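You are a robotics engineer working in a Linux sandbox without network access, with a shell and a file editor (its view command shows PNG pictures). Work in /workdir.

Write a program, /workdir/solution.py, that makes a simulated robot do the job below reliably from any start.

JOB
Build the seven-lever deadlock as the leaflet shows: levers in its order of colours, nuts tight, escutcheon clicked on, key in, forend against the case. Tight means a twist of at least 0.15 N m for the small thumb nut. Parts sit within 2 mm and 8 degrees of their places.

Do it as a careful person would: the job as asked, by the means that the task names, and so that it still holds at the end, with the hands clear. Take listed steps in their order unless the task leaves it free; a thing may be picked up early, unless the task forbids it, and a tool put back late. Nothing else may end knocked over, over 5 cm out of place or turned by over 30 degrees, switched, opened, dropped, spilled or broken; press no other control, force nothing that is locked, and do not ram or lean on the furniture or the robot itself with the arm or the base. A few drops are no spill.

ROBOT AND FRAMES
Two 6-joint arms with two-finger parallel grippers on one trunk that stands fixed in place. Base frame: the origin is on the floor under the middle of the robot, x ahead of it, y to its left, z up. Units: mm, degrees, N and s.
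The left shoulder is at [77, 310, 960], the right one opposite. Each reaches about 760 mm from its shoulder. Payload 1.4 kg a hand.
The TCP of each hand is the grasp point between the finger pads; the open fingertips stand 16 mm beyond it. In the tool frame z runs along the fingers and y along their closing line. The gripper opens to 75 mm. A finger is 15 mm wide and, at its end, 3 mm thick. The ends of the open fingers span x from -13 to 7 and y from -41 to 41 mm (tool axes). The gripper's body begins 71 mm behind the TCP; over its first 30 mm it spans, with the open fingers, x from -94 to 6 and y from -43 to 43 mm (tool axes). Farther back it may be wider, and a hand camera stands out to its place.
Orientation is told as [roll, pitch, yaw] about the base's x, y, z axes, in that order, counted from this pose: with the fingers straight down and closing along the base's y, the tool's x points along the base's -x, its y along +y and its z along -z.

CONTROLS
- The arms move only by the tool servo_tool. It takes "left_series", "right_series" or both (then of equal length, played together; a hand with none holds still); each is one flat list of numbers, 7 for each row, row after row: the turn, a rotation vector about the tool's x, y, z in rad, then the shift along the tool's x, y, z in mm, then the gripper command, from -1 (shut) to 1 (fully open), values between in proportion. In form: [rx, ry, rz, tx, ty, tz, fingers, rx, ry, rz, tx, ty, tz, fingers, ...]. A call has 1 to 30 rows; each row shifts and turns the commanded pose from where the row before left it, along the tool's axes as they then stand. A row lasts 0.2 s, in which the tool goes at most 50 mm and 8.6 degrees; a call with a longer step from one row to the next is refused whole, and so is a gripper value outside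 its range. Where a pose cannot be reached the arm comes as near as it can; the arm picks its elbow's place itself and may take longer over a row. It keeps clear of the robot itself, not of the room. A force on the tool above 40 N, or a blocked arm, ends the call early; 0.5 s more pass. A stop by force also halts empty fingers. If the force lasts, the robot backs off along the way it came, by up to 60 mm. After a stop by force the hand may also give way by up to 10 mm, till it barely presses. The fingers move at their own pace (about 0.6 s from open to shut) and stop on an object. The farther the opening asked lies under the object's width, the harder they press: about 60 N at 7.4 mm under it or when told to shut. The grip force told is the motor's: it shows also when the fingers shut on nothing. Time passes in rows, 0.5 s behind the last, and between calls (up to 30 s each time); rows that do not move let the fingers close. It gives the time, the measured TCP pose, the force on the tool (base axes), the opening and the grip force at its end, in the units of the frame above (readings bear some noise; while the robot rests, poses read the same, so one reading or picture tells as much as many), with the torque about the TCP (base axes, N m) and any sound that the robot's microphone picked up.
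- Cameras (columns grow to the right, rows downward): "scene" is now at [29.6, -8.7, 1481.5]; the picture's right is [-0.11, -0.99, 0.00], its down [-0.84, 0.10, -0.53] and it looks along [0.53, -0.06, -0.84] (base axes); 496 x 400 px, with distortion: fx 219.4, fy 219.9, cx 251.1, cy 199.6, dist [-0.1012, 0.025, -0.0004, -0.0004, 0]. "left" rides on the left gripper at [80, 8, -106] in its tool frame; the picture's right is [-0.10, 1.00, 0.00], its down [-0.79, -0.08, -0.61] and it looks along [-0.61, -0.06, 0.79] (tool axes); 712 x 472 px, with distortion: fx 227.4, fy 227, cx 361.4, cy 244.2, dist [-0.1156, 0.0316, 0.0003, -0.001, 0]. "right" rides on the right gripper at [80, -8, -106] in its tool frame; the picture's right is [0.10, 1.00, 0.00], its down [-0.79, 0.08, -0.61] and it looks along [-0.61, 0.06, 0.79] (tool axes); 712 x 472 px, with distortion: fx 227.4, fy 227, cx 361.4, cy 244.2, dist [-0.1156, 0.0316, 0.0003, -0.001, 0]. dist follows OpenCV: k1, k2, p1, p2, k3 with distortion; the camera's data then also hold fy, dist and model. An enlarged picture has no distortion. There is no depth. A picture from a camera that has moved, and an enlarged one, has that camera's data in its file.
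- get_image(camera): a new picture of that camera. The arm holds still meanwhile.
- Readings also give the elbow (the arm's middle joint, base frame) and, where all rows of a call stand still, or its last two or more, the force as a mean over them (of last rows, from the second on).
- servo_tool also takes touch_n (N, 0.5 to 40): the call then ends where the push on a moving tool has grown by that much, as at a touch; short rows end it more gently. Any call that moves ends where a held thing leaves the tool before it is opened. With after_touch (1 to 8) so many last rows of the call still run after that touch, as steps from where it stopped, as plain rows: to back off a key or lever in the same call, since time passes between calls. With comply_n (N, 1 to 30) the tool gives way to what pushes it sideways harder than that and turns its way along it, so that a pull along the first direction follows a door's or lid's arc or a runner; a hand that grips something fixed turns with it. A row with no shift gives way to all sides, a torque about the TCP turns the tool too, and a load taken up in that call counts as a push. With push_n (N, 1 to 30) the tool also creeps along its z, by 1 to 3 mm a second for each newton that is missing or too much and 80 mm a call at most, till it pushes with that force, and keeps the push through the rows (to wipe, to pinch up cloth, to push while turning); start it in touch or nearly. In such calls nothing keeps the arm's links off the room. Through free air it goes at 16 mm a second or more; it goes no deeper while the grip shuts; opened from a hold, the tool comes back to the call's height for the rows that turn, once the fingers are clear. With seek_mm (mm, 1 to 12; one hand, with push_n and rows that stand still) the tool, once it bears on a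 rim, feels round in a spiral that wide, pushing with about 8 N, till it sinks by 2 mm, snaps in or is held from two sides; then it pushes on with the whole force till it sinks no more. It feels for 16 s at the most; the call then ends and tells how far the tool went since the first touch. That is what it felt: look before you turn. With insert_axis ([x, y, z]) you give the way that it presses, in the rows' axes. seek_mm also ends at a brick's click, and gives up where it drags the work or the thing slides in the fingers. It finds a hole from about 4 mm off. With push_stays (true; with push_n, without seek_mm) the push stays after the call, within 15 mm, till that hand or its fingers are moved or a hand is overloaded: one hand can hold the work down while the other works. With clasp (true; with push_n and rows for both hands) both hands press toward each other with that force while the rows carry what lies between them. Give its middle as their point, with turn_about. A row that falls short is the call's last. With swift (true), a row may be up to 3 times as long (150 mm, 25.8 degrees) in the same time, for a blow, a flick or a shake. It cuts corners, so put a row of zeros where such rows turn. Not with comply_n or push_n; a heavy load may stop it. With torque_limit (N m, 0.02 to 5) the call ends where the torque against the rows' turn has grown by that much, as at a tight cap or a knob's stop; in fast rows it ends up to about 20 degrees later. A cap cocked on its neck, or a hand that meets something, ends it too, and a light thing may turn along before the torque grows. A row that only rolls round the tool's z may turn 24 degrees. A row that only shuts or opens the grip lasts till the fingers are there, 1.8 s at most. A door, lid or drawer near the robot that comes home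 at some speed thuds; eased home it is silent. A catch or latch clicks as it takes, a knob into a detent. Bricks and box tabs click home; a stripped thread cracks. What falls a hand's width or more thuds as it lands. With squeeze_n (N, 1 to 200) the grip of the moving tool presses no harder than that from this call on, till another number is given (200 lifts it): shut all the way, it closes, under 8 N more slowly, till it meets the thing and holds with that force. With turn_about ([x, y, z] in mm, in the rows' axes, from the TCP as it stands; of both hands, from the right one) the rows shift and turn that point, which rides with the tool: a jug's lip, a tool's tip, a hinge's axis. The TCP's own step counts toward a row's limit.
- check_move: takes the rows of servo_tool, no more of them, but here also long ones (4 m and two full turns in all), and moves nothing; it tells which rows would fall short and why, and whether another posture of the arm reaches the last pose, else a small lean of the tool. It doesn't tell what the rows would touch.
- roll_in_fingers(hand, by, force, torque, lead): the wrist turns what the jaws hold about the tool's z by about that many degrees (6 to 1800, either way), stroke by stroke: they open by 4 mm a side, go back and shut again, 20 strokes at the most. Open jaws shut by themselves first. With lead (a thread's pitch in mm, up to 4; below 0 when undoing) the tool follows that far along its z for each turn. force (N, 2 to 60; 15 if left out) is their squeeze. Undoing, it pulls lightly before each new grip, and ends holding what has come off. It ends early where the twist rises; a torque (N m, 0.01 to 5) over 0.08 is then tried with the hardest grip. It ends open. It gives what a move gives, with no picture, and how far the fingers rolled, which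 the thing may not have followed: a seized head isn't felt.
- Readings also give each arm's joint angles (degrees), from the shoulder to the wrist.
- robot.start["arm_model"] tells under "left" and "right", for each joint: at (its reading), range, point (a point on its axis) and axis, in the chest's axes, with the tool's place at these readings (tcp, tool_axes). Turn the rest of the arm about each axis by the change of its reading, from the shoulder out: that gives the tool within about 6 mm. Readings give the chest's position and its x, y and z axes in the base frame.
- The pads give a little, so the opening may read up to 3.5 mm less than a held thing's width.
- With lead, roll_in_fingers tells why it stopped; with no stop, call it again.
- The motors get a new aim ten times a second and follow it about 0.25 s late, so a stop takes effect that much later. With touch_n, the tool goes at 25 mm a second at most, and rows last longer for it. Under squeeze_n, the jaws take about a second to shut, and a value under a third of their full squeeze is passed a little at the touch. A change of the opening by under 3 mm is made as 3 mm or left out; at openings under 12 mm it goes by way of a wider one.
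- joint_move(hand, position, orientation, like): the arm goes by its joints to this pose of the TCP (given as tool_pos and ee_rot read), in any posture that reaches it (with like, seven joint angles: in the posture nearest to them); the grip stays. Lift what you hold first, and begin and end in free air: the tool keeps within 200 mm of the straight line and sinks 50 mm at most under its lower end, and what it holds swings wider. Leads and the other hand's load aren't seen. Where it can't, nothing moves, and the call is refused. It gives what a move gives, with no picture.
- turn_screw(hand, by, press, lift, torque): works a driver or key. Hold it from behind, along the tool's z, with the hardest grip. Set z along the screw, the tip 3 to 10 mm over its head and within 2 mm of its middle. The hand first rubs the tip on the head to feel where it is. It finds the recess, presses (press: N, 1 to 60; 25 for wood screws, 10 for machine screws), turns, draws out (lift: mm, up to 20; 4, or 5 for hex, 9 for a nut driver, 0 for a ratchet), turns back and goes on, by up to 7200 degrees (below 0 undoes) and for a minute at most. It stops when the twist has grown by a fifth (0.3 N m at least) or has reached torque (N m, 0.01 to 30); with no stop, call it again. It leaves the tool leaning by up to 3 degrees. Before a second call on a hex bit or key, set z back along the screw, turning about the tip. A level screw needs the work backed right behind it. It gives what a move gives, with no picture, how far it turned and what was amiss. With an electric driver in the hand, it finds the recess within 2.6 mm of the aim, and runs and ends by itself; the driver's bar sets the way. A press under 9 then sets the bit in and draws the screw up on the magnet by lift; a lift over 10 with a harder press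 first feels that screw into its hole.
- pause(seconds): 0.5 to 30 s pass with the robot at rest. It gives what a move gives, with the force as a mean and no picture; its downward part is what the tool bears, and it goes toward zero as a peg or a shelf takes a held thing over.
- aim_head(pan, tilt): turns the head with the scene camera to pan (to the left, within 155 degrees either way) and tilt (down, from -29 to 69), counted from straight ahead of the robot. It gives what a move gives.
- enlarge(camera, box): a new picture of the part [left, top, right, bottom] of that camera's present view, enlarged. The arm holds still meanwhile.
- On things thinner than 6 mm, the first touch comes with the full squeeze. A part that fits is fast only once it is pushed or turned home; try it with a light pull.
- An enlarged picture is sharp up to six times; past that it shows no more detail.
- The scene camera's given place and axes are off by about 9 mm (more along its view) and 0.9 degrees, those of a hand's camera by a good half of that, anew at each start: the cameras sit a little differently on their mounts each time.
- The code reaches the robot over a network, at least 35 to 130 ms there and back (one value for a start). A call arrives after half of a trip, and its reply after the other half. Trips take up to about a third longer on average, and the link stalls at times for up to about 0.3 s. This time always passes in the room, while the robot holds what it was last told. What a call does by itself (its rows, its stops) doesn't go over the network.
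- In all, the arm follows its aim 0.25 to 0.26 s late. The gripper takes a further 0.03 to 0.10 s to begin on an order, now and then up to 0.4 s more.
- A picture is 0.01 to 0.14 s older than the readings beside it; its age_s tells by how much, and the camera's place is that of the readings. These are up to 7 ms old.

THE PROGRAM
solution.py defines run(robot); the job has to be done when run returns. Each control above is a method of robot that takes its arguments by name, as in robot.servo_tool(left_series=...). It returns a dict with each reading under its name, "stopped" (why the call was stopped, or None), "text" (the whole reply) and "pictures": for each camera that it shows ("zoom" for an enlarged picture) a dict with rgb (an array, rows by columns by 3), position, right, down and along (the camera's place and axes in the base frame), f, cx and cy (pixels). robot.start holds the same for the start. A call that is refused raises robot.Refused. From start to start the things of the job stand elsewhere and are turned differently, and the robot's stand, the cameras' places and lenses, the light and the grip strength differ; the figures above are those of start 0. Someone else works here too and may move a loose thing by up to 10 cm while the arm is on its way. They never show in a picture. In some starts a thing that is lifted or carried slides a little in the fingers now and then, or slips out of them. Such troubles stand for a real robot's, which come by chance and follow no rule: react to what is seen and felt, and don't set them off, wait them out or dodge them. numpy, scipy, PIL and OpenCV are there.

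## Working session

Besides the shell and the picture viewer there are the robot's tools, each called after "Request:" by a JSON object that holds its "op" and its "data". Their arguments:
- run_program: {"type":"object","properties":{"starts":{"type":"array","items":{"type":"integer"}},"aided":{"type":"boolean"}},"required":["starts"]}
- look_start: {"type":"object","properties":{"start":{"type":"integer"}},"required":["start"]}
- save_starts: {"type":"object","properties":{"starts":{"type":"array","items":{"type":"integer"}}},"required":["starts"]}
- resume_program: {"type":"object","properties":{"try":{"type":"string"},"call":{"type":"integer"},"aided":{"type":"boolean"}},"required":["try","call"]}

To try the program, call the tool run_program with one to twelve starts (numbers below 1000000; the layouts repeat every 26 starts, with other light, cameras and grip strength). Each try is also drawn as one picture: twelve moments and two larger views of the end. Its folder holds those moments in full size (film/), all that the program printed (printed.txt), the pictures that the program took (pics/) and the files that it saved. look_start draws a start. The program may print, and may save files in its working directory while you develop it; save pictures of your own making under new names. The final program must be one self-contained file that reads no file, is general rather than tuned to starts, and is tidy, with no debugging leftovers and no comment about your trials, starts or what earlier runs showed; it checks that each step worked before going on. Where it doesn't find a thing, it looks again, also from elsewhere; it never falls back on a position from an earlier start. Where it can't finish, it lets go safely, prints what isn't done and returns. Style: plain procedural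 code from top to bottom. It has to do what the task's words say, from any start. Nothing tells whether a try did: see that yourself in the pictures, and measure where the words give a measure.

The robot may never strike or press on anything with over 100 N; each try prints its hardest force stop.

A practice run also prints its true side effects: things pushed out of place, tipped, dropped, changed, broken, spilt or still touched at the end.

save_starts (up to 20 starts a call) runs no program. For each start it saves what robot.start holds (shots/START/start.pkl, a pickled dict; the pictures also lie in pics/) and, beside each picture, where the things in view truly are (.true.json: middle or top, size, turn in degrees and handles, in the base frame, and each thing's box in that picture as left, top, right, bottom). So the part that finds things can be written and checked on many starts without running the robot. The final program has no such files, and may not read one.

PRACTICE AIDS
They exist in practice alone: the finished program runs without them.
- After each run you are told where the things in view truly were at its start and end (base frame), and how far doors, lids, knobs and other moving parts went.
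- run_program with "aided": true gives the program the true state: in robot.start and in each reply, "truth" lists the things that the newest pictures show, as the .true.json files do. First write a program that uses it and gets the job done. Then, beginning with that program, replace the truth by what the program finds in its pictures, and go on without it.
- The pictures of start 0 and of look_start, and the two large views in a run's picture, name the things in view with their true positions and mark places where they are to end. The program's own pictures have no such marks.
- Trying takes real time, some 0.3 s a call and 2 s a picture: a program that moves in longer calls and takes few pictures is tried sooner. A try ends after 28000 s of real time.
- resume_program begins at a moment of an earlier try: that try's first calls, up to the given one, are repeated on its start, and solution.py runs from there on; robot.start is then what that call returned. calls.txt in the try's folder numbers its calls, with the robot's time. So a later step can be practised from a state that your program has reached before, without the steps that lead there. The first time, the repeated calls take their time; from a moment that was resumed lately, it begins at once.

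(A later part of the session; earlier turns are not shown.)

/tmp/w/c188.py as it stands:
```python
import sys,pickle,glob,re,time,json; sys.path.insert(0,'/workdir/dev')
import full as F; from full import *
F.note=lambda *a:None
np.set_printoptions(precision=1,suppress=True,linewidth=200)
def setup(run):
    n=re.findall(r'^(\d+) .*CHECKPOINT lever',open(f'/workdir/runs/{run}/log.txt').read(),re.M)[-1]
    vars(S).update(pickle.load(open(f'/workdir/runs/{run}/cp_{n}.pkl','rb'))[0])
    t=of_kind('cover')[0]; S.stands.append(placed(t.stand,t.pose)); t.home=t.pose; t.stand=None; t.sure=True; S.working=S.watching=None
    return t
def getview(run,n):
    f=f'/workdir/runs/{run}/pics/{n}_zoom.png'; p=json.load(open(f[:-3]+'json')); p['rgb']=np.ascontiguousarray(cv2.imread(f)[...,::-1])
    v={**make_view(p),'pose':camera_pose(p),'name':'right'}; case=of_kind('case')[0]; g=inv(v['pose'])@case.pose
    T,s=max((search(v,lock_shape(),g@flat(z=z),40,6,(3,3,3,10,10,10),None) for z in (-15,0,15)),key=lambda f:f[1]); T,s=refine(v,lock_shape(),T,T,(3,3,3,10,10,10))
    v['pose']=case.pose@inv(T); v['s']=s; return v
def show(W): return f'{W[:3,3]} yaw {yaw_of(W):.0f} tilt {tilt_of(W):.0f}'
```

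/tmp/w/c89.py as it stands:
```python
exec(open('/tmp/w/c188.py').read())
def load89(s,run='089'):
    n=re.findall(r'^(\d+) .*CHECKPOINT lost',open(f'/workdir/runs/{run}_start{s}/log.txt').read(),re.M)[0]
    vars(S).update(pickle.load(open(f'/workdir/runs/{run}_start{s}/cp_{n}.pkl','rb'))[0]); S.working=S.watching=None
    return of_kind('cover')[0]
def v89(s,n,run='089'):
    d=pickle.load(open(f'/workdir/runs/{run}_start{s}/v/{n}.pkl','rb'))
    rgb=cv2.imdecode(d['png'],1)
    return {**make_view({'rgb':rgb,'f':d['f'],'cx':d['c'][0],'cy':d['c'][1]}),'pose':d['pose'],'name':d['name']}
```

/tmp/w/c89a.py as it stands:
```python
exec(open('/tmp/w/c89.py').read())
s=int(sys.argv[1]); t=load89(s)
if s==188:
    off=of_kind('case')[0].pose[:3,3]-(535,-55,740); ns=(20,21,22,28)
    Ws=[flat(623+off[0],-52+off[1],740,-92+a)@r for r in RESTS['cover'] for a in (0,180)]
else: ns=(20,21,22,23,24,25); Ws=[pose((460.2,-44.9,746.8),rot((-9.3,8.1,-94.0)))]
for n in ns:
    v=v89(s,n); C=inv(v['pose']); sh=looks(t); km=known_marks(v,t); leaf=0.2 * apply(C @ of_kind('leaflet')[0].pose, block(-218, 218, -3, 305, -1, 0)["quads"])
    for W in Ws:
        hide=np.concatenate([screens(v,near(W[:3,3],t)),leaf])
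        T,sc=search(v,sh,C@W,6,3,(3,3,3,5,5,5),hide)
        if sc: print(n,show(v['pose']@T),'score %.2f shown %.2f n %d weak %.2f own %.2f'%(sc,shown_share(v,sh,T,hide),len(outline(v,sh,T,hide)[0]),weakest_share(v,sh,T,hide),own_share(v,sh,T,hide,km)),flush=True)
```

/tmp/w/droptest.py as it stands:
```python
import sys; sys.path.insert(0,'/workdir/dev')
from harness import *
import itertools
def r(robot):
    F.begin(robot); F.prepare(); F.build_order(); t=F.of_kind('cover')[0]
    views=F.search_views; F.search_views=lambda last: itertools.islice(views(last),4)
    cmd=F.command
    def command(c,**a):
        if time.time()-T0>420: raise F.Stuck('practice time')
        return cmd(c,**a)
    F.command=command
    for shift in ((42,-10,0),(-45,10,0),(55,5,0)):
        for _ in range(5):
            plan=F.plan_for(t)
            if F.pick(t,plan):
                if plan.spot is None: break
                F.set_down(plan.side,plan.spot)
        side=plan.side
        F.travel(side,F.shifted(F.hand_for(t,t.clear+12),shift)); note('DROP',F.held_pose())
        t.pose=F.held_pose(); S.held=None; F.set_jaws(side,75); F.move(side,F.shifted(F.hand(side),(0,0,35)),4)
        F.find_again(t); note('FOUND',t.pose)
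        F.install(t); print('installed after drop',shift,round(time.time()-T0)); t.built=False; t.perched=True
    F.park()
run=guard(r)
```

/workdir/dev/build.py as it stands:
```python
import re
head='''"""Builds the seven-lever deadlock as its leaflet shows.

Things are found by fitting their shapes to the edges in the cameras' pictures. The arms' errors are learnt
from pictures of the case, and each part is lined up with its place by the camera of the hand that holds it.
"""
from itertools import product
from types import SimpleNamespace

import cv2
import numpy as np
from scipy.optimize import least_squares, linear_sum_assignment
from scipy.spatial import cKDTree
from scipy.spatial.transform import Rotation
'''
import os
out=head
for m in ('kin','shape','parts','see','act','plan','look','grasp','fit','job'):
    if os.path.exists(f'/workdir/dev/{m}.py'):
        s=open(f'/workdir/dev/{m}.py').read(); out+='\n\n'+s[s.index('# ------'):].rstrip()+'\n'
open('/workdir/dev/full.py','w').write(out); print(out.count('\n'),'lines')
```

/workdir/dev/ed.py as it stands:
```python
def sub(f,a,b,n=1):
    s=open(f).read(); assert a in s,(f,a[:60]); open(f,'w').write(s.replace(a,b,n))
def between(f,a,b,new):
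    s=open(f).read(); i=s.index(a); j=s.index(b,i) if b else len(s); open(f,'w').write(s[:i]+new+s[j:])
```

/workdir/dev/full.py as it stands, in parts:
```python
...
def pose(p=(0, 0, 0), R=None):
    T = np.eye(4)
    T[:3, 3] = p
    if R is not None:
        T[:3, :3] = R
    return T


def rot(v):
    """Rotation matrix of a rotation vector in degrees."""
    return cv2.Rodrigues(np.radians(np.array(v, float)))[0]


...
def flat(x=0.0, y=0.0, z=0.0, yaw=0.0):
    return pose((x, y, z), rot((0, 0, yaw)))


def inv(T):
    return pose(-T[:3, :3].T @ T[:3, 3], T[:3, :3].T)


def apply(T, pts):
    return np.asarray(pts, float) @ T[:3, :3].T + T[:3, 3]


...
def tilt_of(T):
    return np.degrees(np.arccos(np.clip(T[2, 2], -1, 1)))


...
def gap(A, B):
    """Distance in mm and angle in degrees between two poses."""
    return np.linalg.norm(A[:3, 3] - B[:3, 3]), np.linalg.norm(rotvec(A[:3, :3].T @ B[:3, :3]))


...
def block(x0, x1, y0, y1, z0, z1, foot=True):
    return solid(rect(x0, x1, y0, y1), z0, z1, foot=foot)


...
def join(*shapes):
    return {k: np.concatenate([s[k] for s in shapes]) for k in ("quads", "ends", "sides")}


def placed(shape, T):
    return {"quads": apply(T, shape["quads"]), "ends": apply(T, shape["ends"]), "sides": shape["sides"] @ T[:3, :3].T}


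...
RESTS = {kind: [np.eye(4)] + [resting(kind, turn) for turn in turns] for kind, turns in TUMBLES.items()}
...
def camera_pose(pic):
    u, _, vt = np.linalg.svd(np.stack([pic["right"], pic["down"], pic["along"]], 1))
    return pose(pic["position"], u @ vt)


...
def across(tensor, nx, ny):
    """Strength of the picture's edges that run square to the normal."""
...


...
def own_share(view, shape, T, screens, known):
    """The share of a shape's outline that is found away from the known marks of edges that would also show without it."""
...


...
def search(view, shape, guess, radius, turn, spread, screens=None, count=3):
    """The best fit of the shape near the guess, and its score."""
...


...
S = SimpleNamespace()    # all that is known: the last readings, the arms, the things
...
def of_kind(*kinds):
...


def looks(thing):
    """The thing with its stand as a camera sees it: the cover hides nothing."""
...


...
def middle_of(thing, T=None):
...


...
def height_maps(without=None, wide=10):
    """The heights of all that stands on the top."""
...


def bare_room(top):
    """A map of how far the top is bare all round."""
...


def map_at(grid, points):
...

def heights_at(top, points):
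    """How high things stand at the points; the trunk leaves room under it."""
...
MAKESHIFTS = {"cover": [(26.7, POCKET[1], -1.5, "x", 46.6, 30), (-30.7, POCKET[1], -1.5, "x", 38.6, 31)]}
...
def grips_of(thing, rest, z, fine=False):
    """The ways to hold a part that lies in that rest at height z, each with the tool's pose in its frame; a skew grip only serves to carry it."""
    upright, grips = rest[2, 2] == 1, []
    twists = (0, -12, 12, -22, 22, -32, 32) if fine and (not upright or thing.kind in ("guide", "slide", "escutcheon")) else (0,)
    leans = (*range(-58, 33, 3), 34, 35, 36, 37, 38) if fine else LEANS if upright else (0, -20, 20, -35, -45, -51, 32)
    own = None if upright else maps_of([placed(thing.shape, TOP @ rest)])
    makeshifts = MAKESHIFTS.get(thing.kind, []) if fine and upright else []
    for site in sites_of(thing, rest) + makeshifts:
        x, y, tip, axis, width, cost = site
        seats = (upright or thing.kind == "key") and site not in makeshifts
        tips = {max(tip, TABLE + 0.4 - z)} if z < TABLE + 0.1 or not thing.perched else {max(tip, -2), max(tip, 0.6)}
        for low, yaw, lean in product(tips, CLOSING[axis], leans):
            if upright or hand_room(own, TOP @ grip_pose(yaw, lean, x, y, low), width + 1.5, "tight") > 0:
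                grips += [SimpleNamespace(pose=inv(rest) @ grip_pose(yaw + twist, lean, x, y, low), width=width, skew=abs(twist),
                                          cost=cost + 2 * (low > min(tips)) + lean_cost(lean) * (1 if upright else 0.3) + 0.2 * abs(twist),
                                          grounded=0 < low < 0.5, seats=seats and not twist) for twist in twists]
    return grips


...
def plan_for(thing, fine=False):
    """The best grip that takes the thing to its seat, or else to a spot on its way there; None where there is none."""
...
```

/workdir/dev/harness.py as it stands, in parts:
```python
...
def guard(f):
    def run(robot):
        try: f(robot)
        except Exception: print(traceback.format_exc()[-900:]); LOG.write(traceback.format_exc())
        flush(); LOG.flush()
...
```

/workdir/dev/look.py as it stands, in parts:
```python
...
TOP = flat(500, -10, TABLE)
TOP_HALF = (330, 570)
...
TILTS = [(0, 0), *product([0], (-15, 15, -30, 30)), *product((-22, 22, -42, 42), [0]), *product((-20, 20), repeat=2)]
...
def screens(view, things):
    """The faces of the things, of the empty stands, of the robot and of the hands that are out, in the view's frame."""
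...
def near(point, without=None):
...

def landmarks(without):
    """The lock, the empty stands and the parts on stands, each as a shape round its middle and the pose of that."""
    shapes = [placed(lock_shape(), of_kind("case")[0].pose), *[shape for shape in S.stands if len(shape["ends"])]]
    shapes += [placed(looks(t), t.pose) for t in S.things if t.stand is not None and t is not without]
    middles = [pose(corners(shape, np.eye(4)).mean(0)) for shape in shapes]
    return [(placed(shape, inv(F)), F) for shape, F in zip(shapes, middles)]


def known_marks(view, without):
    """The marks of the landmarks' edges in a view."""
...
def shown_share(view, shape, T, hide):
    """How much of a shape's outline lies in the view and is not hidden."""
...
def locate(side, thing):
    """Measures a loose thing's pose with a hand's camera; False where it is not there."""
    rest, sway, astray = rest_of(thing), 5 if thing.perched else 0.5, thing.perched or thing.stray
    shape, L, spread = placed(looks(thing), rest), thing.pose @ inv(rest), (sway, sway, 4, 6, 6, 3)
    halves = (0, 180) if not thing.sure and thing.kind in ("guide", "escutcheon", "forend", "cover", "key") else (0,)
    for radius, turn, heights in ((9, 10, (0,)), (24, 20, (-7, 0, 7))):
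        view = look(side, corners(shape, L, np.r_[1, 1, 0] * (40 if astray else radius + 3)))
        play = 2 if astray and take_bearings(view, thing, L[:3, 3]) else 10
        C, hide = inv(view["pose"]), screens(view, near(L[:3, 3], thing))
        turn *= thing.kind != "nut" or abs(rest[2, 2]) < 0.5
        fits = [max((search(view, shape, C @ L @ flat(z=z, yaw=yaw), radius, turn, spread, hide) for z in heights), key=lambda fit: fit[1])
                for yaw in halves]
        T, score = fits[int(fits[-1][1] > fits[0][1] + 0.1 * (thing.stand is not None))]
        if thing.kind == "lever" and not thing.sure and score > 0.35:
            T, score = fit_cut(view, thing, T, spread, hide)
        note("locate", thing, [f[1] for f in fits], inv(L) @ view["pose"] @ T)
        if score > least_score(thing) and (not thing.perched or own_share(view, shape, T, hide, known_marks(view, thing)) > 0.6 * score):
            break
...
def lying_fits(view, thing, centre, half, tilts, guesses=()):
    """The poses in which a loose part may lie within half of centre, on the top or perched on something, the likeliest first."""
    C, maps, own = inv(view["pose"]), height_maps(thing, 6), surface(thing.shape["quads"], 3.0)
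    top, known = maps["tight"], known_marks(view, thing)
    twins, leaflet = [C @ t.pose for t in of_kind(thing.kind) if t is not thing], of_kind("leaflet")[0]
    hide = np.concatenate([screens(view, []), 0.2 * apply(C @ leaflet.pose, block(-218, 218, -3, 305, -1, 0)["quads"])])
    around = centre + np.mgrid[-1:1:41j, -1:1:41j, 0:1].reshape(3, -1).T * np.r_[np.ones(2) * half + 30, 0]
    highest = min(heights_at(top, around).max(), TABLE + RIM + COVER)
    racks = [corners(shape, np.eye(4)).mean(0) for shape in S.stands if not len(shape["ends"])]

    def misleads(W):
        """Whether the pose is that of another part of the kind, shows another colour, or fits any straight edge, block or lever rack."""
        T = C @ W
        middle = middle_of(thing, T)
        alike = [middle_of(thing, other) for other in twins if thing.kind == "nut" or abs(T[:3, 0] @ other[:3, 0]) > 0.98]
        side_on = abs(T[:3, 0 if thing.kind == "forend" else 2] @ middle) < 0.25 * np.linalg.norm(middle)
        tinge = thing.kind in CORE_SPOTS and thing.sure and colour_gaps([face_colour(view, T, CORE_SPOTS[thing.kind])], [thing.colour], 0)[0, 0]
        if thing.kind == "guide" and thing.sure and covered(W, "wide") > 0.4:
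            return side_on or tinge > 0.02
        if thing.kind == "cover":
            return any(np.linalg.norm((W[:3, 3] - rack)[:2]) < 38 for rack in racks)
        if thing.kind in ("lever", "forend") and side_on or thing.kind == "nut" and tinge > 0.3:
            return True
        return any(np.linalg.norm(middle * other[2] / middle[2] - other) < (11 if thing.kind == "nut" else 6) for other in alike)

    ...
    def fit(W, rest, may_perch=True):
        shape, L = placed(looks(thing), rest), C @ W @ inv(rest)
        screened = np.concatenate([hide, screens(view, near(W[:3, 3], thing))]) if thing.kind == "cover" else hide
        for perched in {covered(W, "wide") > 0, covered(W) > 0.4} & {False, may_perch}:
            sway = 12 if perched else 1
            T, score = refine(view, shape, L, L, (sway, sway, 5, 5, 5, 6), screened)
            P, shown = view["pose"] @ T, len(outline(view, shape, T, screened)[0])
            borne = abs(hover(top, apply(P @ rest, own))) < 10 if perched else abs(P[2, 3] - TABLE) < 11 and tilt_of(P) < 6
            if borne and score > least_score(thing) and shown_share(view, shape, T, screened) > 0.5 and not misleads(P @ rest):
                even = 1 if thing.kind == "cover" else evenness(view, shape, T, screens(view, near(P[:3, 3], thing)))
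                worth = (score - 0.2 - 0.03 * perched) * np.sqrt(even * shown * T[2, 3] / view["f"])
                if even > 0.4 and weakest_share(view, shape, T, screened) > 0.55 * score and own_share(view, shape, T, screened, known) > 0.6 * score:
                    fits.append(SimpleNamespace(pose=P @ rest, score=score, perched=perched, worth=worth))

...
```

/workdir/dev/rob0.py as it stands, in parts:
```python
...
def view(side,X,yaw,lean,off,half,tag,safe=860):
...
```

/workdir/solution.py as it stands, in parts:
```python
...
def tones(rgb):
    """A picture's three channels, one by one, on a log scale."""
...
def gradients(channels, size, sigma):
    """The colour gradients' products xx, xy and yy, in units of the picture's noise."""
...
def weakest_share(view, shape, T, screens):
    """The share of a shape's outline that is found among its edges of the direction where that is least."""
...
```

View /workdir/pics/m.png

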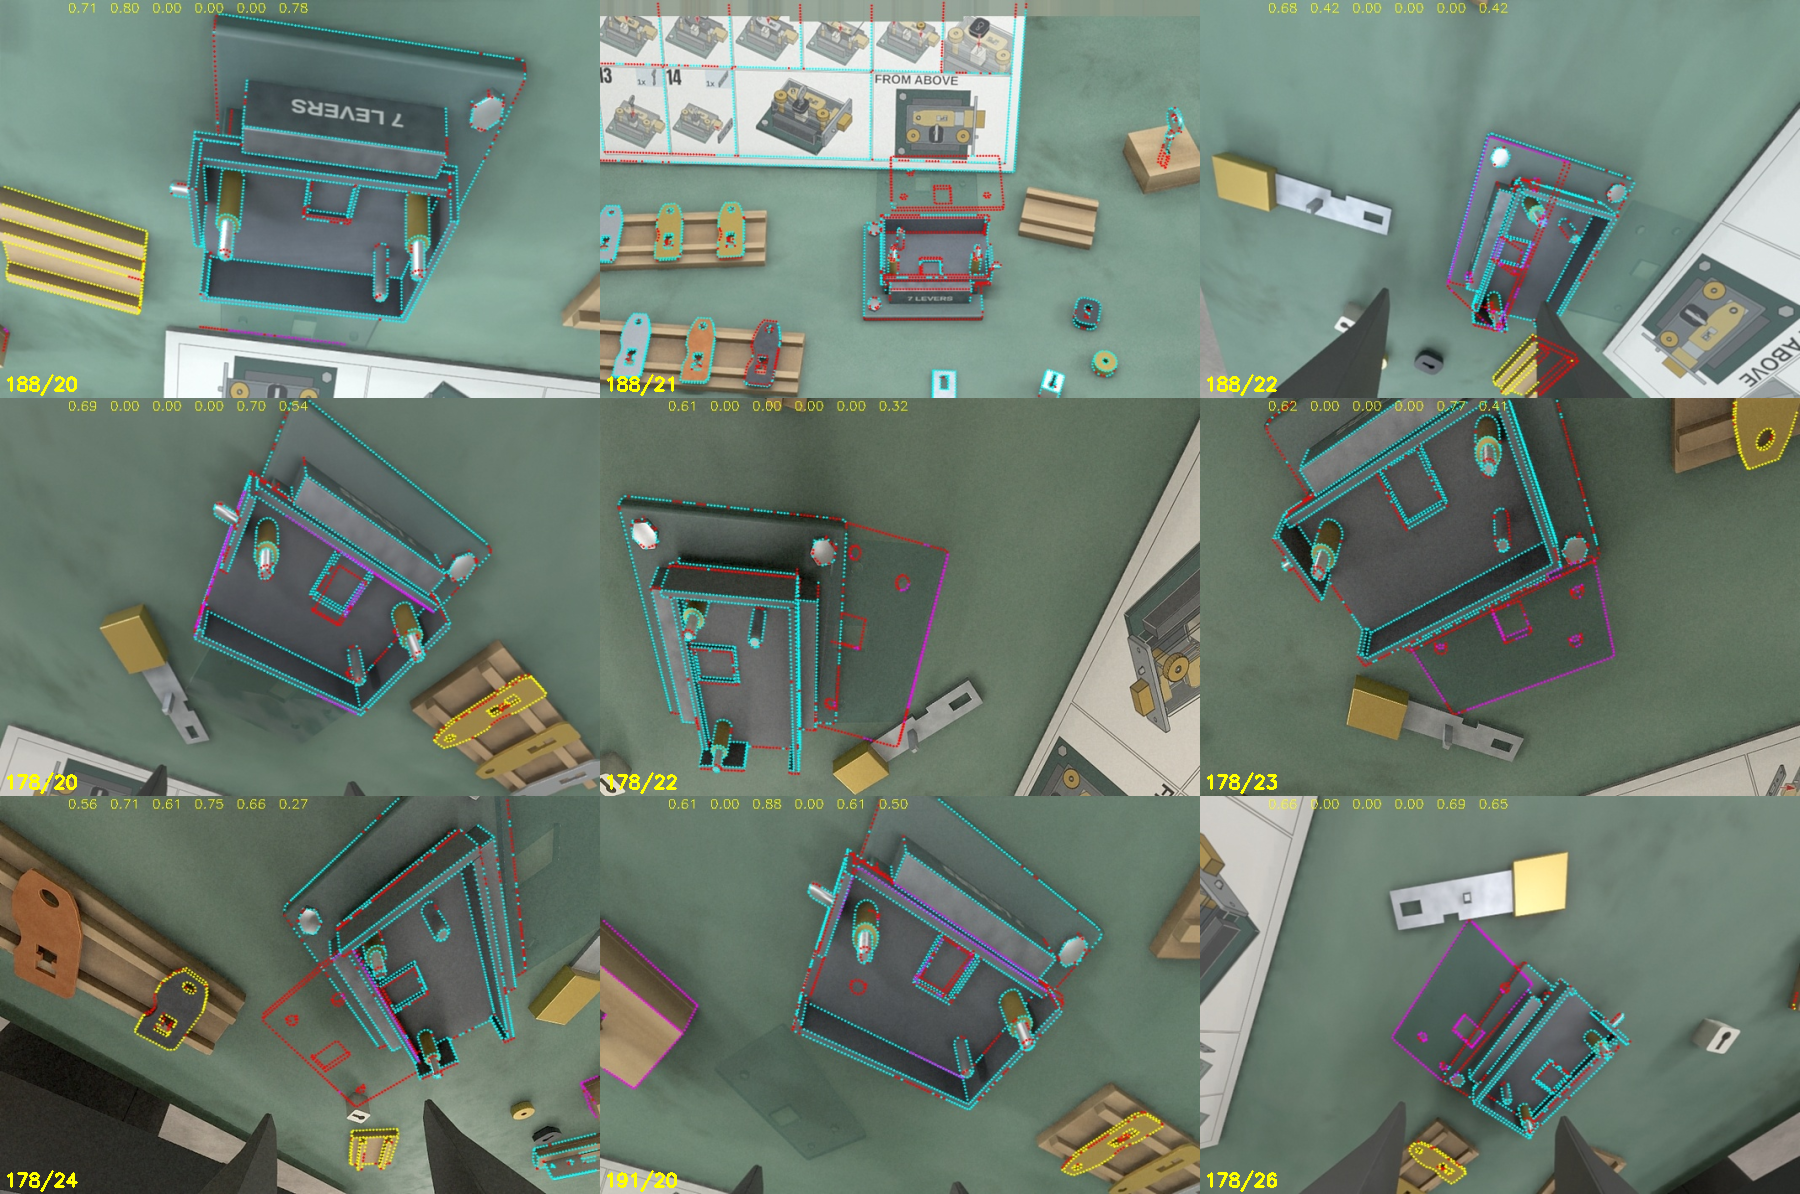

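```bash
cd /workdir; sed -i "s/'cy':d\['c'\]\[1\]})/'cy':d['c'][1],'position':[0,0,0],'right':[1,0,0],'down':[0,1,0],'along':[0,0,1]})/" /tmp/w/c89.py; export OMP_NUM_THREADS=1; python3 /tmp/w/c89a.py 188 > /tmp/w/a.txt 2>&1 & python3 /tmp/w/c89a.py 178 > /tmp/w/b.txt 2>&1; wait; cat /tmp/w/a.txt; echo; cat /tmp/w/b.txt; sed -n 420,430p solution.py; grep -n "^def nearest_edges" -A24 solution.py; sed -n 583,597p solution.py
```

```text
20 [622.6 -57.3 740.5] yaw -91 tilt 1 score 0.51 shown 0.27 n 78 weak 0.42 own 0.52
20 [637.2 -57.6 740.8] yaw 88 tilt 0 score 0.33 shown 0.23 n 61 weak 0.28 own 0.31
20 [627.1 -56.7 744.8] yaw -93 tilt 179 score 0.49 shown 0.32 n 88 weak 0.45 own 0.48
20 [623.5 -56.6 744.2] yaw 87 tilt 180 score 0.50 shown 0.27 n 78 weak 0.38 own 0.50
21 [623.5 -56.2 741. ] yaw -92 tilt 0 score 0.32 shown 0.59 n 118 weak 0.23 own 0.32
21 [631.7 -56.6 740.3] yaw 90 tilt 1 score 0.24 shown 0.48 n 95 weak 0.20 own 0.21
21 [625.7 -56.2 744.2] yaw -94 tilt 179 score 0.39 shown 0.65 n 129 weak 0.36 own 0.37
21 [623.5 -56.2 745.1] yaw 89 tilt 180 score 0.33 shown 0.59 n 117 weak 0.25 own 0.33
22 [625.2 -55.6 740.3] yaw -92 tilt 1 score 0.42 shown 0.86 n 217 weak 0.30 own 0.41
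22 [625.6 -55.8 739.7] yaw 88 tilt 1 score 0.44 shown 0.86 n 212 weak 0.32 own 0.42
22 [625.3 -55.7 744.2] yaw -92 tilt 179 score 0.53 shown 0.86 n 217 weak 0.43 own 0.54
22 [625.  -55.5 744.6] yaw 88 tilt 179 score 0.44 shown 0.86 n 214 weak 0.29 own 0.42
28 [623.5 -56.1 741. ] yaw -91 tilt 0 score 0.29 shown 0.59 n 118 weak 0.21 own 0.30
28 [624.9 -56.2 740.1] yaw 89 tilt 0 score 0.26 shown 0.64 n 127 weak 0.19 own 0.26
28 [626.  -56.2 744.6] yaw -94 tilt 179 score 0.37 shown 0.58 n 115 weak 0.33 own 0.36
28 [623.5 -56.2 745. ] yaw 89 tilt 180 score 0.31 shown 0.59 n 118 weak 0.21 own 0.31

20 [461.  -44.5 743.6] yaw -94 tilt 12 score 0.40 shown 0.60 n 162 weak 0.35 own 0.40
21 [457.8 -44.6 749. ] yaw -95 tilt 12 score 0.63 shown 0.68 n 159 weak 0.59 own 0.64
22 [458.2 -45.5 745.2] yaw -96 tilt 11 score 0.28 shown 0.95 n 355 weak 0.17 own 0.28
23 [457.4 -45.  747.5] yaw -95 tilt 9 score 0.35 shown 0.70 n 248 weak 0.31 own 0.35
24 [458.4 -43.7 748.7] yaw -93 tilt 10 score 0.32 shown 0.28 n 180 weak 0.23 own 0.28
25 [457.9 -44.2 748.8] yaw -95 tilt 10 score 0.55 shown 0.81 n 241 weak 0.51 own 0.54

def make_view(pic):
    rgb = np.ascontiguousarray(pic["rgb"], np.uint8)
    size = np.array(rgb.shape[1::-1])
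    return {"rgb": rgb, "size": size, "f": pic["f"], "c": np.array([pic["cx"], pic["cy"]]), "pose": camera_pose(pic),
            "fine": gradients(tones(rgb), size, 1.0), "coarse": gradients(tones(rgb), size, 1.8), "mask": np.ones(size[::-1], np.uint8)}


def pixels(view, P):
    return P[..., :2] / np.maximum(P[..., 2:], 1e-3) * view["f"] + view["c"]

491:def nearest_edges(view, uv, n, reach):
492-    """For each point, the offset along its normal to the likeliest edge, and that edge's weight."""
493-    s = np.arange(-np.ceil(2.5 * reach) - 1, np.ceil(2.5 * reach) + 1.5)
494-    at = (uv[:, None] + s[None, :, None] * n[:, None]).astype(np.float32)
495-    e = across(cv2.remap(view["coarse" if reach > 3 else "fine"], at[..., 0], at[..., 1], cv2.INTER_LINEAR), n[:, :1], n[:, 1:])
496-    left, mid, right = e[:, :-2], e[:, 1:-1], e[:, 2:]
497-    off = s[1:-1] + np.clip(0.5 * (left - right) / np.minimum(left - 2 * mid + right, -1e-6), -0.5, 0.5)
498-    weight = mid ** 2 / (mid ** 2 + 2.0) * ((mid > left) & (mid >= right) & (mid > 0.5)) * np.exp(-0.5 * (off / reach) ** 2)
499-    best = weight.argmax(1)[:, None]
500-    return np.take_along_axis(off, best, 1)[:, 0], np.take_along_axis(weight, best, 1)[:, 0]
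501-
502-
503-def edge_rows(view, T, X, along, centre, reach):
504-    """For each edge point: how its offset changes with a turn (degrees, about centre) and a shift of the shape, the offset and its weight."""
505-    P, uv, n = project_edges(view, T, X, along)
506-    g = np.c_[n, -np.einsum("ij,ij->i", n, P[:, :2] / P[:, 2:])] * view["f"] / P[:, 2:] @ T[:3, :3]
507-    return np.c_[np.radians(np.cross(X - centre, g)), g], *nearest_edges(view, uv, n, reach)
508-
509-
510-def refine_in(sights, shape, T, prior, spread, reaches=REACHES):
511-    """Moves the shape's pose T onto the edges in some sights, each a view, the way from T's frame to the view's, and its screens.
512-
513-    spread: how far it may be from prior, as turns about and shifts along the shape's axes.
514-    Gives the pose and the share of its outline that was found.
515-    """
def plane_edges(view, F, half, cell):
    """For 12 directions, how well an edge shows at each cell of the picture laid onto the xy plane of F."""
    K = np.array([[view["f"], 0, view["c"][0]], [0, view["f"], view["c"][1]], [0, 0, 1]])
    H = K @ F[:3, [0, 1, 3]] @ np.array([[cell / 2, 0, -half[0] * cell], [0, cell / 2, -half[1] * cell], [0, 0, 1]])
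    size, flags = (4 * int(half[0]) + 2, 4 * int(half[1]) + 2), cv2.WARP_INVERSE_MAP | cv2.INTER_LINEAR
    tensor = gradients((cv2.warpPerspective(tone, H, size, flags=flags, borderMode=cv2.BORDER_REFLECT) for tone in tones(view["rgb"])), size, 1.0)
    tensor *= cv2.warpPerspective(view["mask"], H, size, flags=flags)[..., None]
    maps = []
    for a in np.arange(12) * np.pi / 12:
        e = across(tensor, np.float32(np.cos(a)), np.float32(np.sin(a))) ** 2
        e = cv2.dilate(e / (e + 3), np.ones((3, 3), np.uint8))[::2, ::2]
        maps.append(e - 0.6 * cv2.blur(e, (9, 9)))
    return maps
```

```bash
cd /workdir; cat >> /tmp/w/c89.py <<'E'
def halved(view):
    rgb = cv2.resize(view["rgb"], None, fx=0.5, fy=0.5, interpolation=cv2.INTER_AREA); size=np.array(rgb.shape[1::-1])
    return {**view,"rgb":rgb,"size":size,"f":view["f"]/2,"c":view["c"]/2-.25,"fine": gradients(tones(rgb), size, 1.0), "coarse": gradients(tones(rgb), size, 1.8), "mask": np.ones(size[::-1], np.uint8)}
E
sed -i 's/v=v89(s,n);/v=halved(v89(s,n));/' /tmp/w/c89a.py; export OMP_NUM_THREADS=1; python3 /tmp/w/c89a.py 188 > /tmp/w/a.txt 2>&1 & python3 /tmp/w/c89a.py 178 > /tmp/w/b.txt 2>&1; wait; cat /tmp/w/a.txt; echo; cat /tmp/w/b.txt; sed -n 395,416p solution.py
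```

```text
20 [637.5 -57.2 740.3] yaw -92 tilt 0 score 0.24 shown 0.22 n 30 weak 0.13 own 0.25
20 [629.8 -48.6 740.9] yaw 88 tilt 0 score 0.19 shown 0.28 n 38 weak 0.16 own 0.18
20 [629.7 -57.  745.6] yaw -92 tilt 180 score 0.32 shown 0.29 n 39 weak 0.22 own 0.31
20 [637.4 -57.2 744.3] yaw 88 tilt 180 score 0.22 shown 0.20 n 28 weak 0.20 own 0.18
21 [624.  -56.3 739.9] yaw -92 tilt 0 score 0.37 shown 0.59 n 59 weak 0.28 own 0.38
21 [622.  -56.2 741.7] yaw 88 tilt 0 score 0.37 shown 0.63 n 63 weak 0.26 own 0.37
21 [622.1 -56.2 745.7] yaw -92 tilt 180 score 0.44 shown 0.64 n 64 weak 0.38 own 0.45
21 [624.  -57.  743.8] yaw 88 tilt 180 score 0.39 shown 0.60 n 60 weak 0.28 own 0.40
22 [624.9 -55.7 740.2] yaw -92 tilt 0 score 0.37 shown 0.83 n 105 weak 0.25 own 0.37
22 [624.8 -55.7 740.1] yaw 88 tilt 0 score 0.37 shown 0.82 n 103 weak 0.25 own 0.38
22 [625.  -55.7 744.1] yaw -92 tilt 180 score 0.41 shown 0.84 n 106 weak 0.33 own 0.42
22 [624.9 -55.7 744.1] yaw 88 tilt 180 score 0.38 shown 0.82 n 103 weak 0.26 own 0.39
28 [624.  -56.3 739.9] yaw -92 tilt 0 score 0.35 shown 0.59 n 59 weak 0.27 own 0.37
28 [622.  -56.1 741.7] yaw 88 tilt 0 score 0.36 shown 0.63 n 63 weak 0.25 own 0.36
28 [622.  -56.2 745.7] yaw -92 tilt 180 score 0.43 shown 0.64 n 64 weak 0.37 own 0.44
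28 [624.  -57.  743.7] yaw 88 tilt 180 score 0.34 shown 0.60 n 60 weak 0.26 own 0.37

20 [459.4 -44.9 745.9] yaw -95 tilt 11 score 0.29 shown 0.59 n 81 weak 0.23 own 0.27
21 [457.3 -44.7 748.4] yaw -95 tilt 11 score 0.59 shown 0.64 n 76 weak 0.55 own 0.59
22 [458.  -44.4 747.1] yaw -95 tilt 11 score 0.36 shown 0.95 n 179 weak 0.23 own 0.33
23 [457.9 -45.3 747.5] yaw -94 tilt 10 score 0.35 shown 0.71 n 126 weak 0.31 own 0.36
24 [460.  -46.6 744.3] yaw -96 tilt 11 score 0.30 shown 0.30 n 95 weak 0.17 own 0.26
25 [458.1 -44.1 748.5] yaw -95 tilt 10 score 0.57 shown 0.84 n 128 weak 0.52 own 0.58


def tones(rgb):
    """A picture's three channels, one by one, on a log scale."""
    return (cv2.LUT(channel, TONES) for channel in cv2.split(rgb))


def gradients(channels, size, sigma):
    """The colour gradients' products xx, xy and yy, in units of the picture's noise."""
    tensor = np.zeros((*size[::-1], 3), np.float32)
    for tone in channels:
        tone = cv2.GaussianBlur(tone, (0, 0), sigma)
        slopes = [cv2.Sobel(tone, cv2.CV_32F, i, 1 - i, ksize=3, scale=sigma / 8) for i in (1, 0)]
        for k, (i, j) in enumerate(((0, 0), (0, 1), (1, 1))):
            tensor[..., k] += np.multiply(slopes[i], slopes[j], out=tone)
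        del tone, slopes
    noise = np.sqrt(np.median(tensor[::3, ::3, 0] + tensor[::3, ::3, 2]))
    tensor /= np.float32(0.008 + 2 * noise) ** 2
    return tensor


def camera_pose(pic):
```

```bash
cd /workdir; cat > /tmp/w/c89b.py <<'E'
exec(open('/tmp/w/c89.py').read())
rng=np.random.default_rng(0)
for s in map(int,sys.argv[1:]):
  t=load89(s)
  ns,W={188:((21,22),flat(625.3,-55.7,740,-92)@RESTS['cover'][1]),178:((20,21,22,23,25),pose((458.2,-44.9,746.8),rot((-9.3,8.1,-94.0)))),191:((20,21,22,23),pose((596,-37,744),rot((84.4,-159,0)))),187:((20,21,22),pose((532.1,72,744),rot((115.9,-137.7,0))))}[s]
  room=bare_room(height_maps(t)['tight'])
  for n in ns:
    v0=v89(s,n); C=inv(v0['pose']); sh=looks(t); leaf=0.2 * apply(C @ of_kind('leaflet')[0].pose, block(-218, 218, -3, 305, -1, 0)["quads"])
    hide=np.concatenate([screens(v0,near(W[:3,3],t)),leaf]); out=[]
    R=[flat(*(W[:2,3]+rng.uniform(-150,150,2)),740,rng.uniform(0,360)) for _ in range(300)]
    R=[P for P in R if map_at(room,P[None,:3,3])>30 and np.linalg.norm((P-W)[:2,3])>30][:60]
    R=[P for P in R if shown_share(v0,sh,C@P,hide)>.5][:20]
    for g in (1,2,4):
        v={**v0,'fine':v0['fine']*g,'coarse':v0['coarse']*g}
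        T,sc=search(v,sh,C@W,6,3,(3,3,3,5,5,5),hide)
        f=[search(v,sh,C@P,10,6,(6,6,5,5,5,6),hide,1)[1] for P in R[:8]] or [0]
        out.append('g%d true %.2f false %.2f/%.2f'%(g,sc,np.median(f),max(f)))
    print(s,n,' | '.join(out),flush=True)
E
export OMP_NUM_THREADS=1; timeout 100 python3 /tmp/w/c89b.py 188 191 > /tmp/w/a.txt 2>&1 & timeout 100 python3 /tmp/w/c89b.py 178 187 > /tmp/w/b.txt 2>&1; wait; cat /tmp/w/a.txt; echo; cat /tmp/w/b.txt
```

```text
188 21 g1 true 0.47 false 0.05/0.11 | g2 true 0.56 false 0.05/0.12 | g4 true 0.63 false 0.09/0.14
188 22 g1 true 0.53 false 0.04/0.09 | g2 true 0.61 false 0.05/0.13 | g4 true 0.67 false 0.08/0.15
191 20 g1 true 0.32 false 0.03/0.08 | g2 true 0.42 false 0.05/0.11 | g4 true 0.50 false 0.08/0.14
191 21 g1 true 0.58 false 0.03/0.12 | g2 true 0.66 false 0.05/0.19 | g4 true 0.71 false 0.08/0.21
191 22 g1 true 0.48 false 0.03/0.10 | g2 true 0.58 false 0.05/0.11 | g4 true 0.65 false 0.08/0.15
191 23 g1 true 0.42 false 0.07/0.14 | g2 true 0.51 false 0.09/0.19 | g4 true 0.58 false 0.13/0.25

178 20 g1 true 0.40 false 0.05/0.07 | g2 true 0.48 false 0.07/0.11 | g4 true 0.56 false 0.08/0.16
178 21 g1 true 0.63 false 0.06/0.08 | g2 true 0.69 false 0.08/0.09 | g4 true 0.72 false 0.11/0.13
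178 22 g1 true 0.32 false 0.07/0.17 | g2 true 0.41 false 0.09/0.22 | g4 true 0.47 false 0.13/0.26
178 23 g1 true 0.40 false 0.02/0.05 | g2 true 0.51 false 0.05/0.07 | g4 true 0.58 false 0.09/0.11
178 25 g1 true 0.57 false 0.06/0.13 | g2 true 0.58 false 0.08/0.14 | g4 true 0.61 false 0.10/0.16
187 20 g1 true 0.42 false 0.05/0.10 | g2 true 0.51 false 0.07/0.18 | g4 true 0.59 false 0.10/0.19
187 21 g1 true 0.48 false 0.05/0.09 | g2 true 0.59 false 0.07/0.11 | g4 true 0.67 false 0.11/0.15
187 22 g1 true 0.48 false 0.08/0.14 | g2 true 0.57 false 0.10/0.17 | g4 true 0.64 false 0.14/0.20
```

```bash
cd /workdir/dev; grep -n "def locate" -A14 look.py | head -20; cat > e.py <<'E'
from ed import *
sub('see.py','''"pose": camera_pose(pic),
''','''"pose": camera_pose(pic), "gain": 1,
''')
sub('see.py','''    e = across(cv2.remap(''','''    e = view["gain"] * across(cv2.remap(''')
sub('see.py','''e = across(tensor, np.float32(np.cos(a)), np.float32(np.sin(a))) ** 2''','''e = (view["gain"] * across(tensor, np.float32(np.cos(a)), np.float32(np.sin(a)))) ** 2''')
sub('look.py','''def landmarks(without):''','''def tuned_to(thing, view):
    """The view with faint edges counting for more, where the thing is the clear cover off its stand."""
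    return {**view, "gain": 2} if thing.kind == "cover" and thing.stand is None else view


def overhangs(top, points):
    """Whether the middle of a part's points lies outside all that could bear them."""
    borne = np.float32(points[points[:, 2] - heights_at(top, points) < 18, :2])
    return len(borne) < 3 or cv2.pointPolygonTest(cv2.convexHull(borne), points.mean(0)[:2], True) < -5


def landmarks(without):''')
sub('look.py','''        C, hide = inv(view["pose"]), screens(view, near(L[:3, 3], thing))
''','''        view, C, hide = tuned_to(thing, view), inv(view["pose"]), screens(view, near(L[:3, 3], thing))
''')
sub('look.py','''    top, known = maps["tight"], known_marks(view, thing)
''','''    top, known, view = maps["tight"], known_marks(view, thing), tuned_to(thing, view)
''')
sub('look.py','''            return any(np.linalg.norm((W[:3, 3] - rack)[:2]) < 38 for rack in racks)''','''            return any(np.linalg.norm((W[:3, 3] - rack)[:2]) < 38 for rack in racks) or overhangs(maps["wide"], apply(W, own))''')
sub('look.py','''"""Whether the pose is that of another part of the kind, shows another colour, or fits any straight edge, block or lever rack."""''','''"""Whether the pose is that of another part of the kind, shows another colour, would topple, or fits any straight edge, block or rack."""''')
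sub('grasp.py','''    makeshifts = MAKESHIFTS.get(thing.kind, []) if fine and upright else []
''','''    makeshifts = [(*apply(rest, (x, y, 0))[:2], *more) for x, y, *more in MAKESHIFTS.get(thing.kind, []) if fine]
''')
E
python3 e.py; python3 build.py; grep -n '"fine"' full.py; cd ..; cat > /tmp/w/c89c.py <<'E'
exec(open('/tmp/w/c89.py').read())
def rep(tag,v,t,c,h,tl):
    t0=time.time(); fits=lying_fits(v,t,c,h,tl,[t.home,t.pose]); u=[]
    for f in fits:
        if all(gap(f.pose,g.pose)[0]>12 or gap(f.pose,g.pose)[1]>40 for g in u): u.append(f)
    print(tag,len(tl),round(time.time()-t0),'s',[(round(float(f.score),2),round(float(f.worth),1),show(f.pose)) for f in u[:4]],flush=True)
for s in map(int,sys.argv[1:]):
  if s==0:
    t=setup('074_start136'); t.pose=flat(560,-80,815,-90)
    for n in (359,405,502):
        v=getview('088_start188',n); rep(n,v,t,np.array([580,-70,760.]),50,TILTS)
    continue
  t=load89(s)
  for l in of_kind('lever'): S.stands.append(placed(l.stand,l.pose)); l.stand=None
  for n,c in {188:((21,None),(22,(620,-50,742))),178:((20,0),(22,(456,-44,746)),(23,(456,-44,746))),191:((20,0),)}[s]:
    v=v89(s,n)
    if c is None: rep((s,n),v,t,TOP[:3,3],TOP_HALF,TILTS[:1])
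    else: rep((s,n),v,t,middle_of(t) if c==0 else np.array(c,float),80 if c==0 else 20,TILTS[:1] if s!=178 else TILTS)
  if s==188:
    t.pose=flat(625.3,-55.7,740,-92)@RESTS['cover'][1]; t.perched=False; p=plan_for(t); print('plan',p and (p.side,p.grip.pose[:3,3],p.grip.width,p.grip.skew,tilt_of(p.grip.pose),p.opening,p.spot is not None and show(p.spot)))
E
export OMP_NUM_THREADS=1; timeout 200 python3 /tmp/w/c89c.py 188 191 178 > /tmp/w/a.txt 2>&1 & timeout 200 python3 /tmp/w/c89c.py 0 > /tmp/w/b.txt 2>&1; wait; cat /tmp/w/a.txt; echo; cat /tmp/w/b.txt
```

```text
380:def locate(side, thing):
381-    """Measures a loose thing's pose with a hand's camera; False where it is not there."""
382-    rest, sway, astray = rest_of(thing), 5 if thing.perched else 0.5, thing.perched or thing.stray
383-    shape, L, spread = placed(looks(thing), rest), thing.pose @ inv(rest), (sway, sway, 4, 6, 6, 3)
384-    halves = (0, 180) if not thing.sure and thing.kind in ("guide", "escutcheon", "forend", "cover", "key") else (0,)
385-    for radius, turn, heights in ((9, 10, (0,)), (24, 20, (-7, 0, 7))):
386-        view = look(side, corners(shape, L, np.r_[1, 1, 0] * (40 if astray else radius + 3)))
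387-        play = 2 if astray and take_bearings(view, thing, L[:3, 3]) else 10
388-        C, hide = inv(view["pose"]), screens(view, near(L[:3, 3], thing))
389-        turn *= thing.kind != "nut" or abs(rest[2, 2]) < 0.5
390-        fits = [max((search(view, shape, C @ L @ flat(z=z, yaw=yaw), radius, turn, spread, hide) for z in heights), key=lambda fit: fit[1])
391-                for yaw in halves]
392-        T, score = fits[int(fits[-1][1] > fits[0][1] + 0.1 * (thing.stand is not None))]
393-        if thing.kind == "lever" and not thing.sure and score > 0.35:
394-            T, score = fit_cut(view, thing, T, spread, hide)
2573 lines
425:            "fine": gradients(tones(rgb), size, 1.0), "coarse": gradients(tones(rgb), size, 1.8), "mask": np.ones(size[::-1], np.uint8)}
495:    e = view["gain"] * across(cv2.remap(view["coarse" if reach > 3 else "fine"], at[..., 0], at[..., 1], cv2.INTER_LINEAR), n[:, :1], n[:, 1:])
(188, 21) 1 8 s [(0.61, 4.0, '[622.  -56.1 747. ] yaw -92 tilt 180'), (0.62, 3.5, '[615.7 -55.5 758.9] yaw -92 tilt 179')]
(188, 22) 1 2 s [(0.66, 5.6, '[625.8 -55.8 743.5] yaw -92 tilt 179'), (0.54, 4.2, '[625.6 -55.8 743.7] yaw 88 tilt 180'), (0.54, 4.2, '[625.7 -55.8 739.5] yaw 88 tilt 0'), (0.52, 4.0, '[625.6 -55.8 739.6] yaw -92 tilt 0')]
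plan ('right', array([ 26.7,  -8.9, -12. ]), 46.6, 0, np.float64(40.000000000000014), 58.6, '[ 510. -300.  744.] yaw -60 tilt 180')
(191, 20) 1 3 s [(0.5, 3.8, '[596.1 -36.2 744.4] yaw -124 tilt 180'), (0.39, 2.5, '[596.  -36.3 740.5] yaw 56 tilt 0')]
(178, 20) 13 18 s [(0.53, 3.3, '[462.4 -45.4 745.3] yaw -91 tilt 17'), (0.46, 2.5, '[461.7 -45.5 746.1] yaw 89 tilt 17'), (0.44, 2.3, '[463.  -45.8 751. ] yaw -92 tilt 164')]
(178, 22) 13 14 s [(0.51, 3.7, '[458.5 -45.5 745.4] yaw -95 tilt 13'), (0.41, 2.2, '[458.9 -46.  747.1] yaw 85 tilt 172'), (0.39, 2.0, '[458.4 -46.4 742.9] yaw 85 tilt 8')]
(178, 23) 13 15 s [(0.59, 4.0, '[458.9 -45.1 746.6] yaw -95 tilt 12'), (0.43, 2.1, '[457.7 -45.1 746.8] yaw 85 tilt 180')]

359 13 25 s [(0.61, 4.6, '[599.8 -68.4 756.9] yaw -90 tilt 33')]
405 13 16 s []
502 13 11 s [(0.69, 4.7, '[608.3 -67.9 744.2] yaw -90 tilt 10'), (0.51, 3.6, '[537.9 -39.9 789.8] yaw 93 tilt 175'), (0.53, 3.2, '[610.1 -67.5 746.2] yaw 89 tilt 18'), (0.53, 3.1, '[608.  -68.5 743.7] yaw 90 tilt 180')]
```

```bash
cd /workdir; cat > /tmp/w/c89d.py <<'E'
exec(open('/tmp/w/c89.py').read())
def rep(tag,v,t,c,h,tl,g=()):
    t0=time.time(); fits=lying_fits(v,t,c,h,tl,g); u=[]; km=known_marks(v,t); v=tuned_to(t,v); C=inv(v['pose'])
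    for f in fits:
        if all(gap(f.pose,g.pose)[0]>12 or gap(f.pose,g.pose)[1]>40 for g in u): u.append(f)
    hide=screens(v,near(c,t))
    print(tag,round(time.time()-t0),'s',['%.2f own %.2f %s'%(f.score,own_share(v,looks(t),C@f.pose,hide,km),show(f.pose)) for f in u[:3]],flush=True)
if sys.argv[1]=='a':
    for s,n in ((191,31),(191,32),(191,44),(187,32)):
        t=load89(s); rep((s,n),v89(s,n),t,t.seat[:3,3],20,TILTS[:1],[t.seat])
t=setup('074_start136'); t.pose=flat(560,-80,815,-90)
for n in (359,502,469,473) if sys.argv[1]=='a' else (504,507,529,446,420,396):
    v=getview('088_start188',n); rep(n,v,t,t.seat[:3,3],25,TILTS[:3],[t.seat,flat(537.9,-39.9,786,93)@RESTS['cover'][1]])
E
export OMP_NUM_THREADS=1; timeout 200 python3 /tmp/w/c89d.py a > /tmp/w/a.txt 2>&1 & timeout 200 python3 /tmp/w/c89d.py b > /tmp/w/b.txt 2>&1; wait; cat /tmp/w/a.txt; echo; cat /tmp/w/b.txt; grep -H "found again cover" runs/0[5-8]*/log.txt | awk '$9+0>780' | cut -c1-150 | head
```

```text
(191, 31) 3 s ['0.66 own 0.64 [489.8  -7.7 788. ] yaw -90 tilt 0', '0.55 own 0.50 [490.1 -19.4 790.5] yaw 90 tilt 177', '0.46 own 0.43 [489.7 -20.4 788.6] yaw -90 tilt 3']
(191, 32) 2 s ['0.65 own 0.62 [491.5  -7.8 789.4] yaw -90 tilt 0', '0.61 own 0.54 [491.6  -7.8 793.5] yaw 90 tilt 180', '0.57 own 0.48 [491.6  -7.8 793.5] yaw -90 tilt 180']
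(191, 44) 2 s ['0.73 own 0.64 [489.  -10.5 786.6] yaw -89 tilt 1', '0.58 own 0.47 [490.1  -8.7 792.8] yaw -89 tilt 178', '0.42 own 0.31 [491.2   6.8 793.6] yaw 89 tilt 176']
(187, 32) 2 s ['0.67 own 0.60 [431.  108.1 785.8] yaw -88 tilt 1']
359 7 s ['0.59 own 0.37 [539.5 -49.6 786.9] yaw 90 tilt 177']
502 4 s ['0.56 own 0.36 [535.5 -40.1 788.7] yaw 92 tilt 176']
469 4 s []
473 6 s []

504 4 s []
507 5 s []
529 4 s []
446 5 s []
420 12 s []
396 4 s ['0.53 own 0.35 [513.  -36.5 792.8] yaw 179 tilt 176', '0.41 own 0.26 [529.3 -42.3 789.3] yaw 96 tilt 175']
runs/067_start48/log.txt:357 830s v100 found again cover [388.5 -54.6 794.6|-117.3 -115.0 22.3] True
runs/067_start48/log.txt:372 914s v103 found again cover [385.1 -44.9 801.4|-118.2 -117.9 15.3] True
runs/067_start48/log.txt:381 966s v107 found again cover [388.4 -56.9 792.3|-5.2 -4.1 -90.3] True
runs/067_start48/log.txt:411 1055s v116 found again cover [388.3 -57.7 783.9|2.5 0.8 -90.4] True
runs/067_start48/log.txt:445 1176s v126 found again cover [383.8 -58.3 801.9|-121.8 -119.3 16.7] True
runs/067_start48/log.txt:453 1220s v130 found again cover [387.3 -58.5 797.9|114.4 -117.2 -17.6] True
runs/067_start48/log.txt:461 1284s v134 found again cover [384.6 -56.2 789.0|126.1 124.7 4.1] True
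runs/067_start48/log.txt:467 1361s v137 found again cover [386.2 -56.5 786.9|5.1 -5.5 -90.5] True
runs/067_start48/log.txt:481 1418s v141 found again cover [387.1 -58.4 799.9|-117.9 -115.5 22.6] True
runs/067_start48/log.txt:491 1476s v145 found again cover [387.0 -53.8 797.1|-114.4 -114.8 21.2] True
```

```bash
cd /workdir/dev; cat > e.py <<'E'
from ed import *
sub('look.py','''                if even > 0.4 and weakest_share(view, shape, T, screened) > 0.55 * score and own_share(view, shape, T, screened, known) > 0.6 * score:
''','''                distinct = own_share(view, shape, T, screened, known) > (0.8 if thing.kind == "cover" else 0.6) * score
                if even > 0.4 and distinct and weakest_share(view, shape, T, screened) > 0.55 * score:
''')
E
python3 e.py; python3 build.py; cd ..; sed -e 's/T0>420/T0>660/' -e 's/^    views=F.search_views;/    for l in F.of_kind("lever"): S.stands.append(F.placed(l.stand,l.pose)); l.stand=None\n    views=F.search_views;/' -e 's/((42,-10,0),(-45,10,0),(55,5,0))/((38,-10,0),(-45,10,0))/' /tmp/w/droptest.py > solution.py; sed -i 's/format_exc()\[-900:\]/format_exc()[-200:]/' dev/harness.py
```

```text
2574 lines
```

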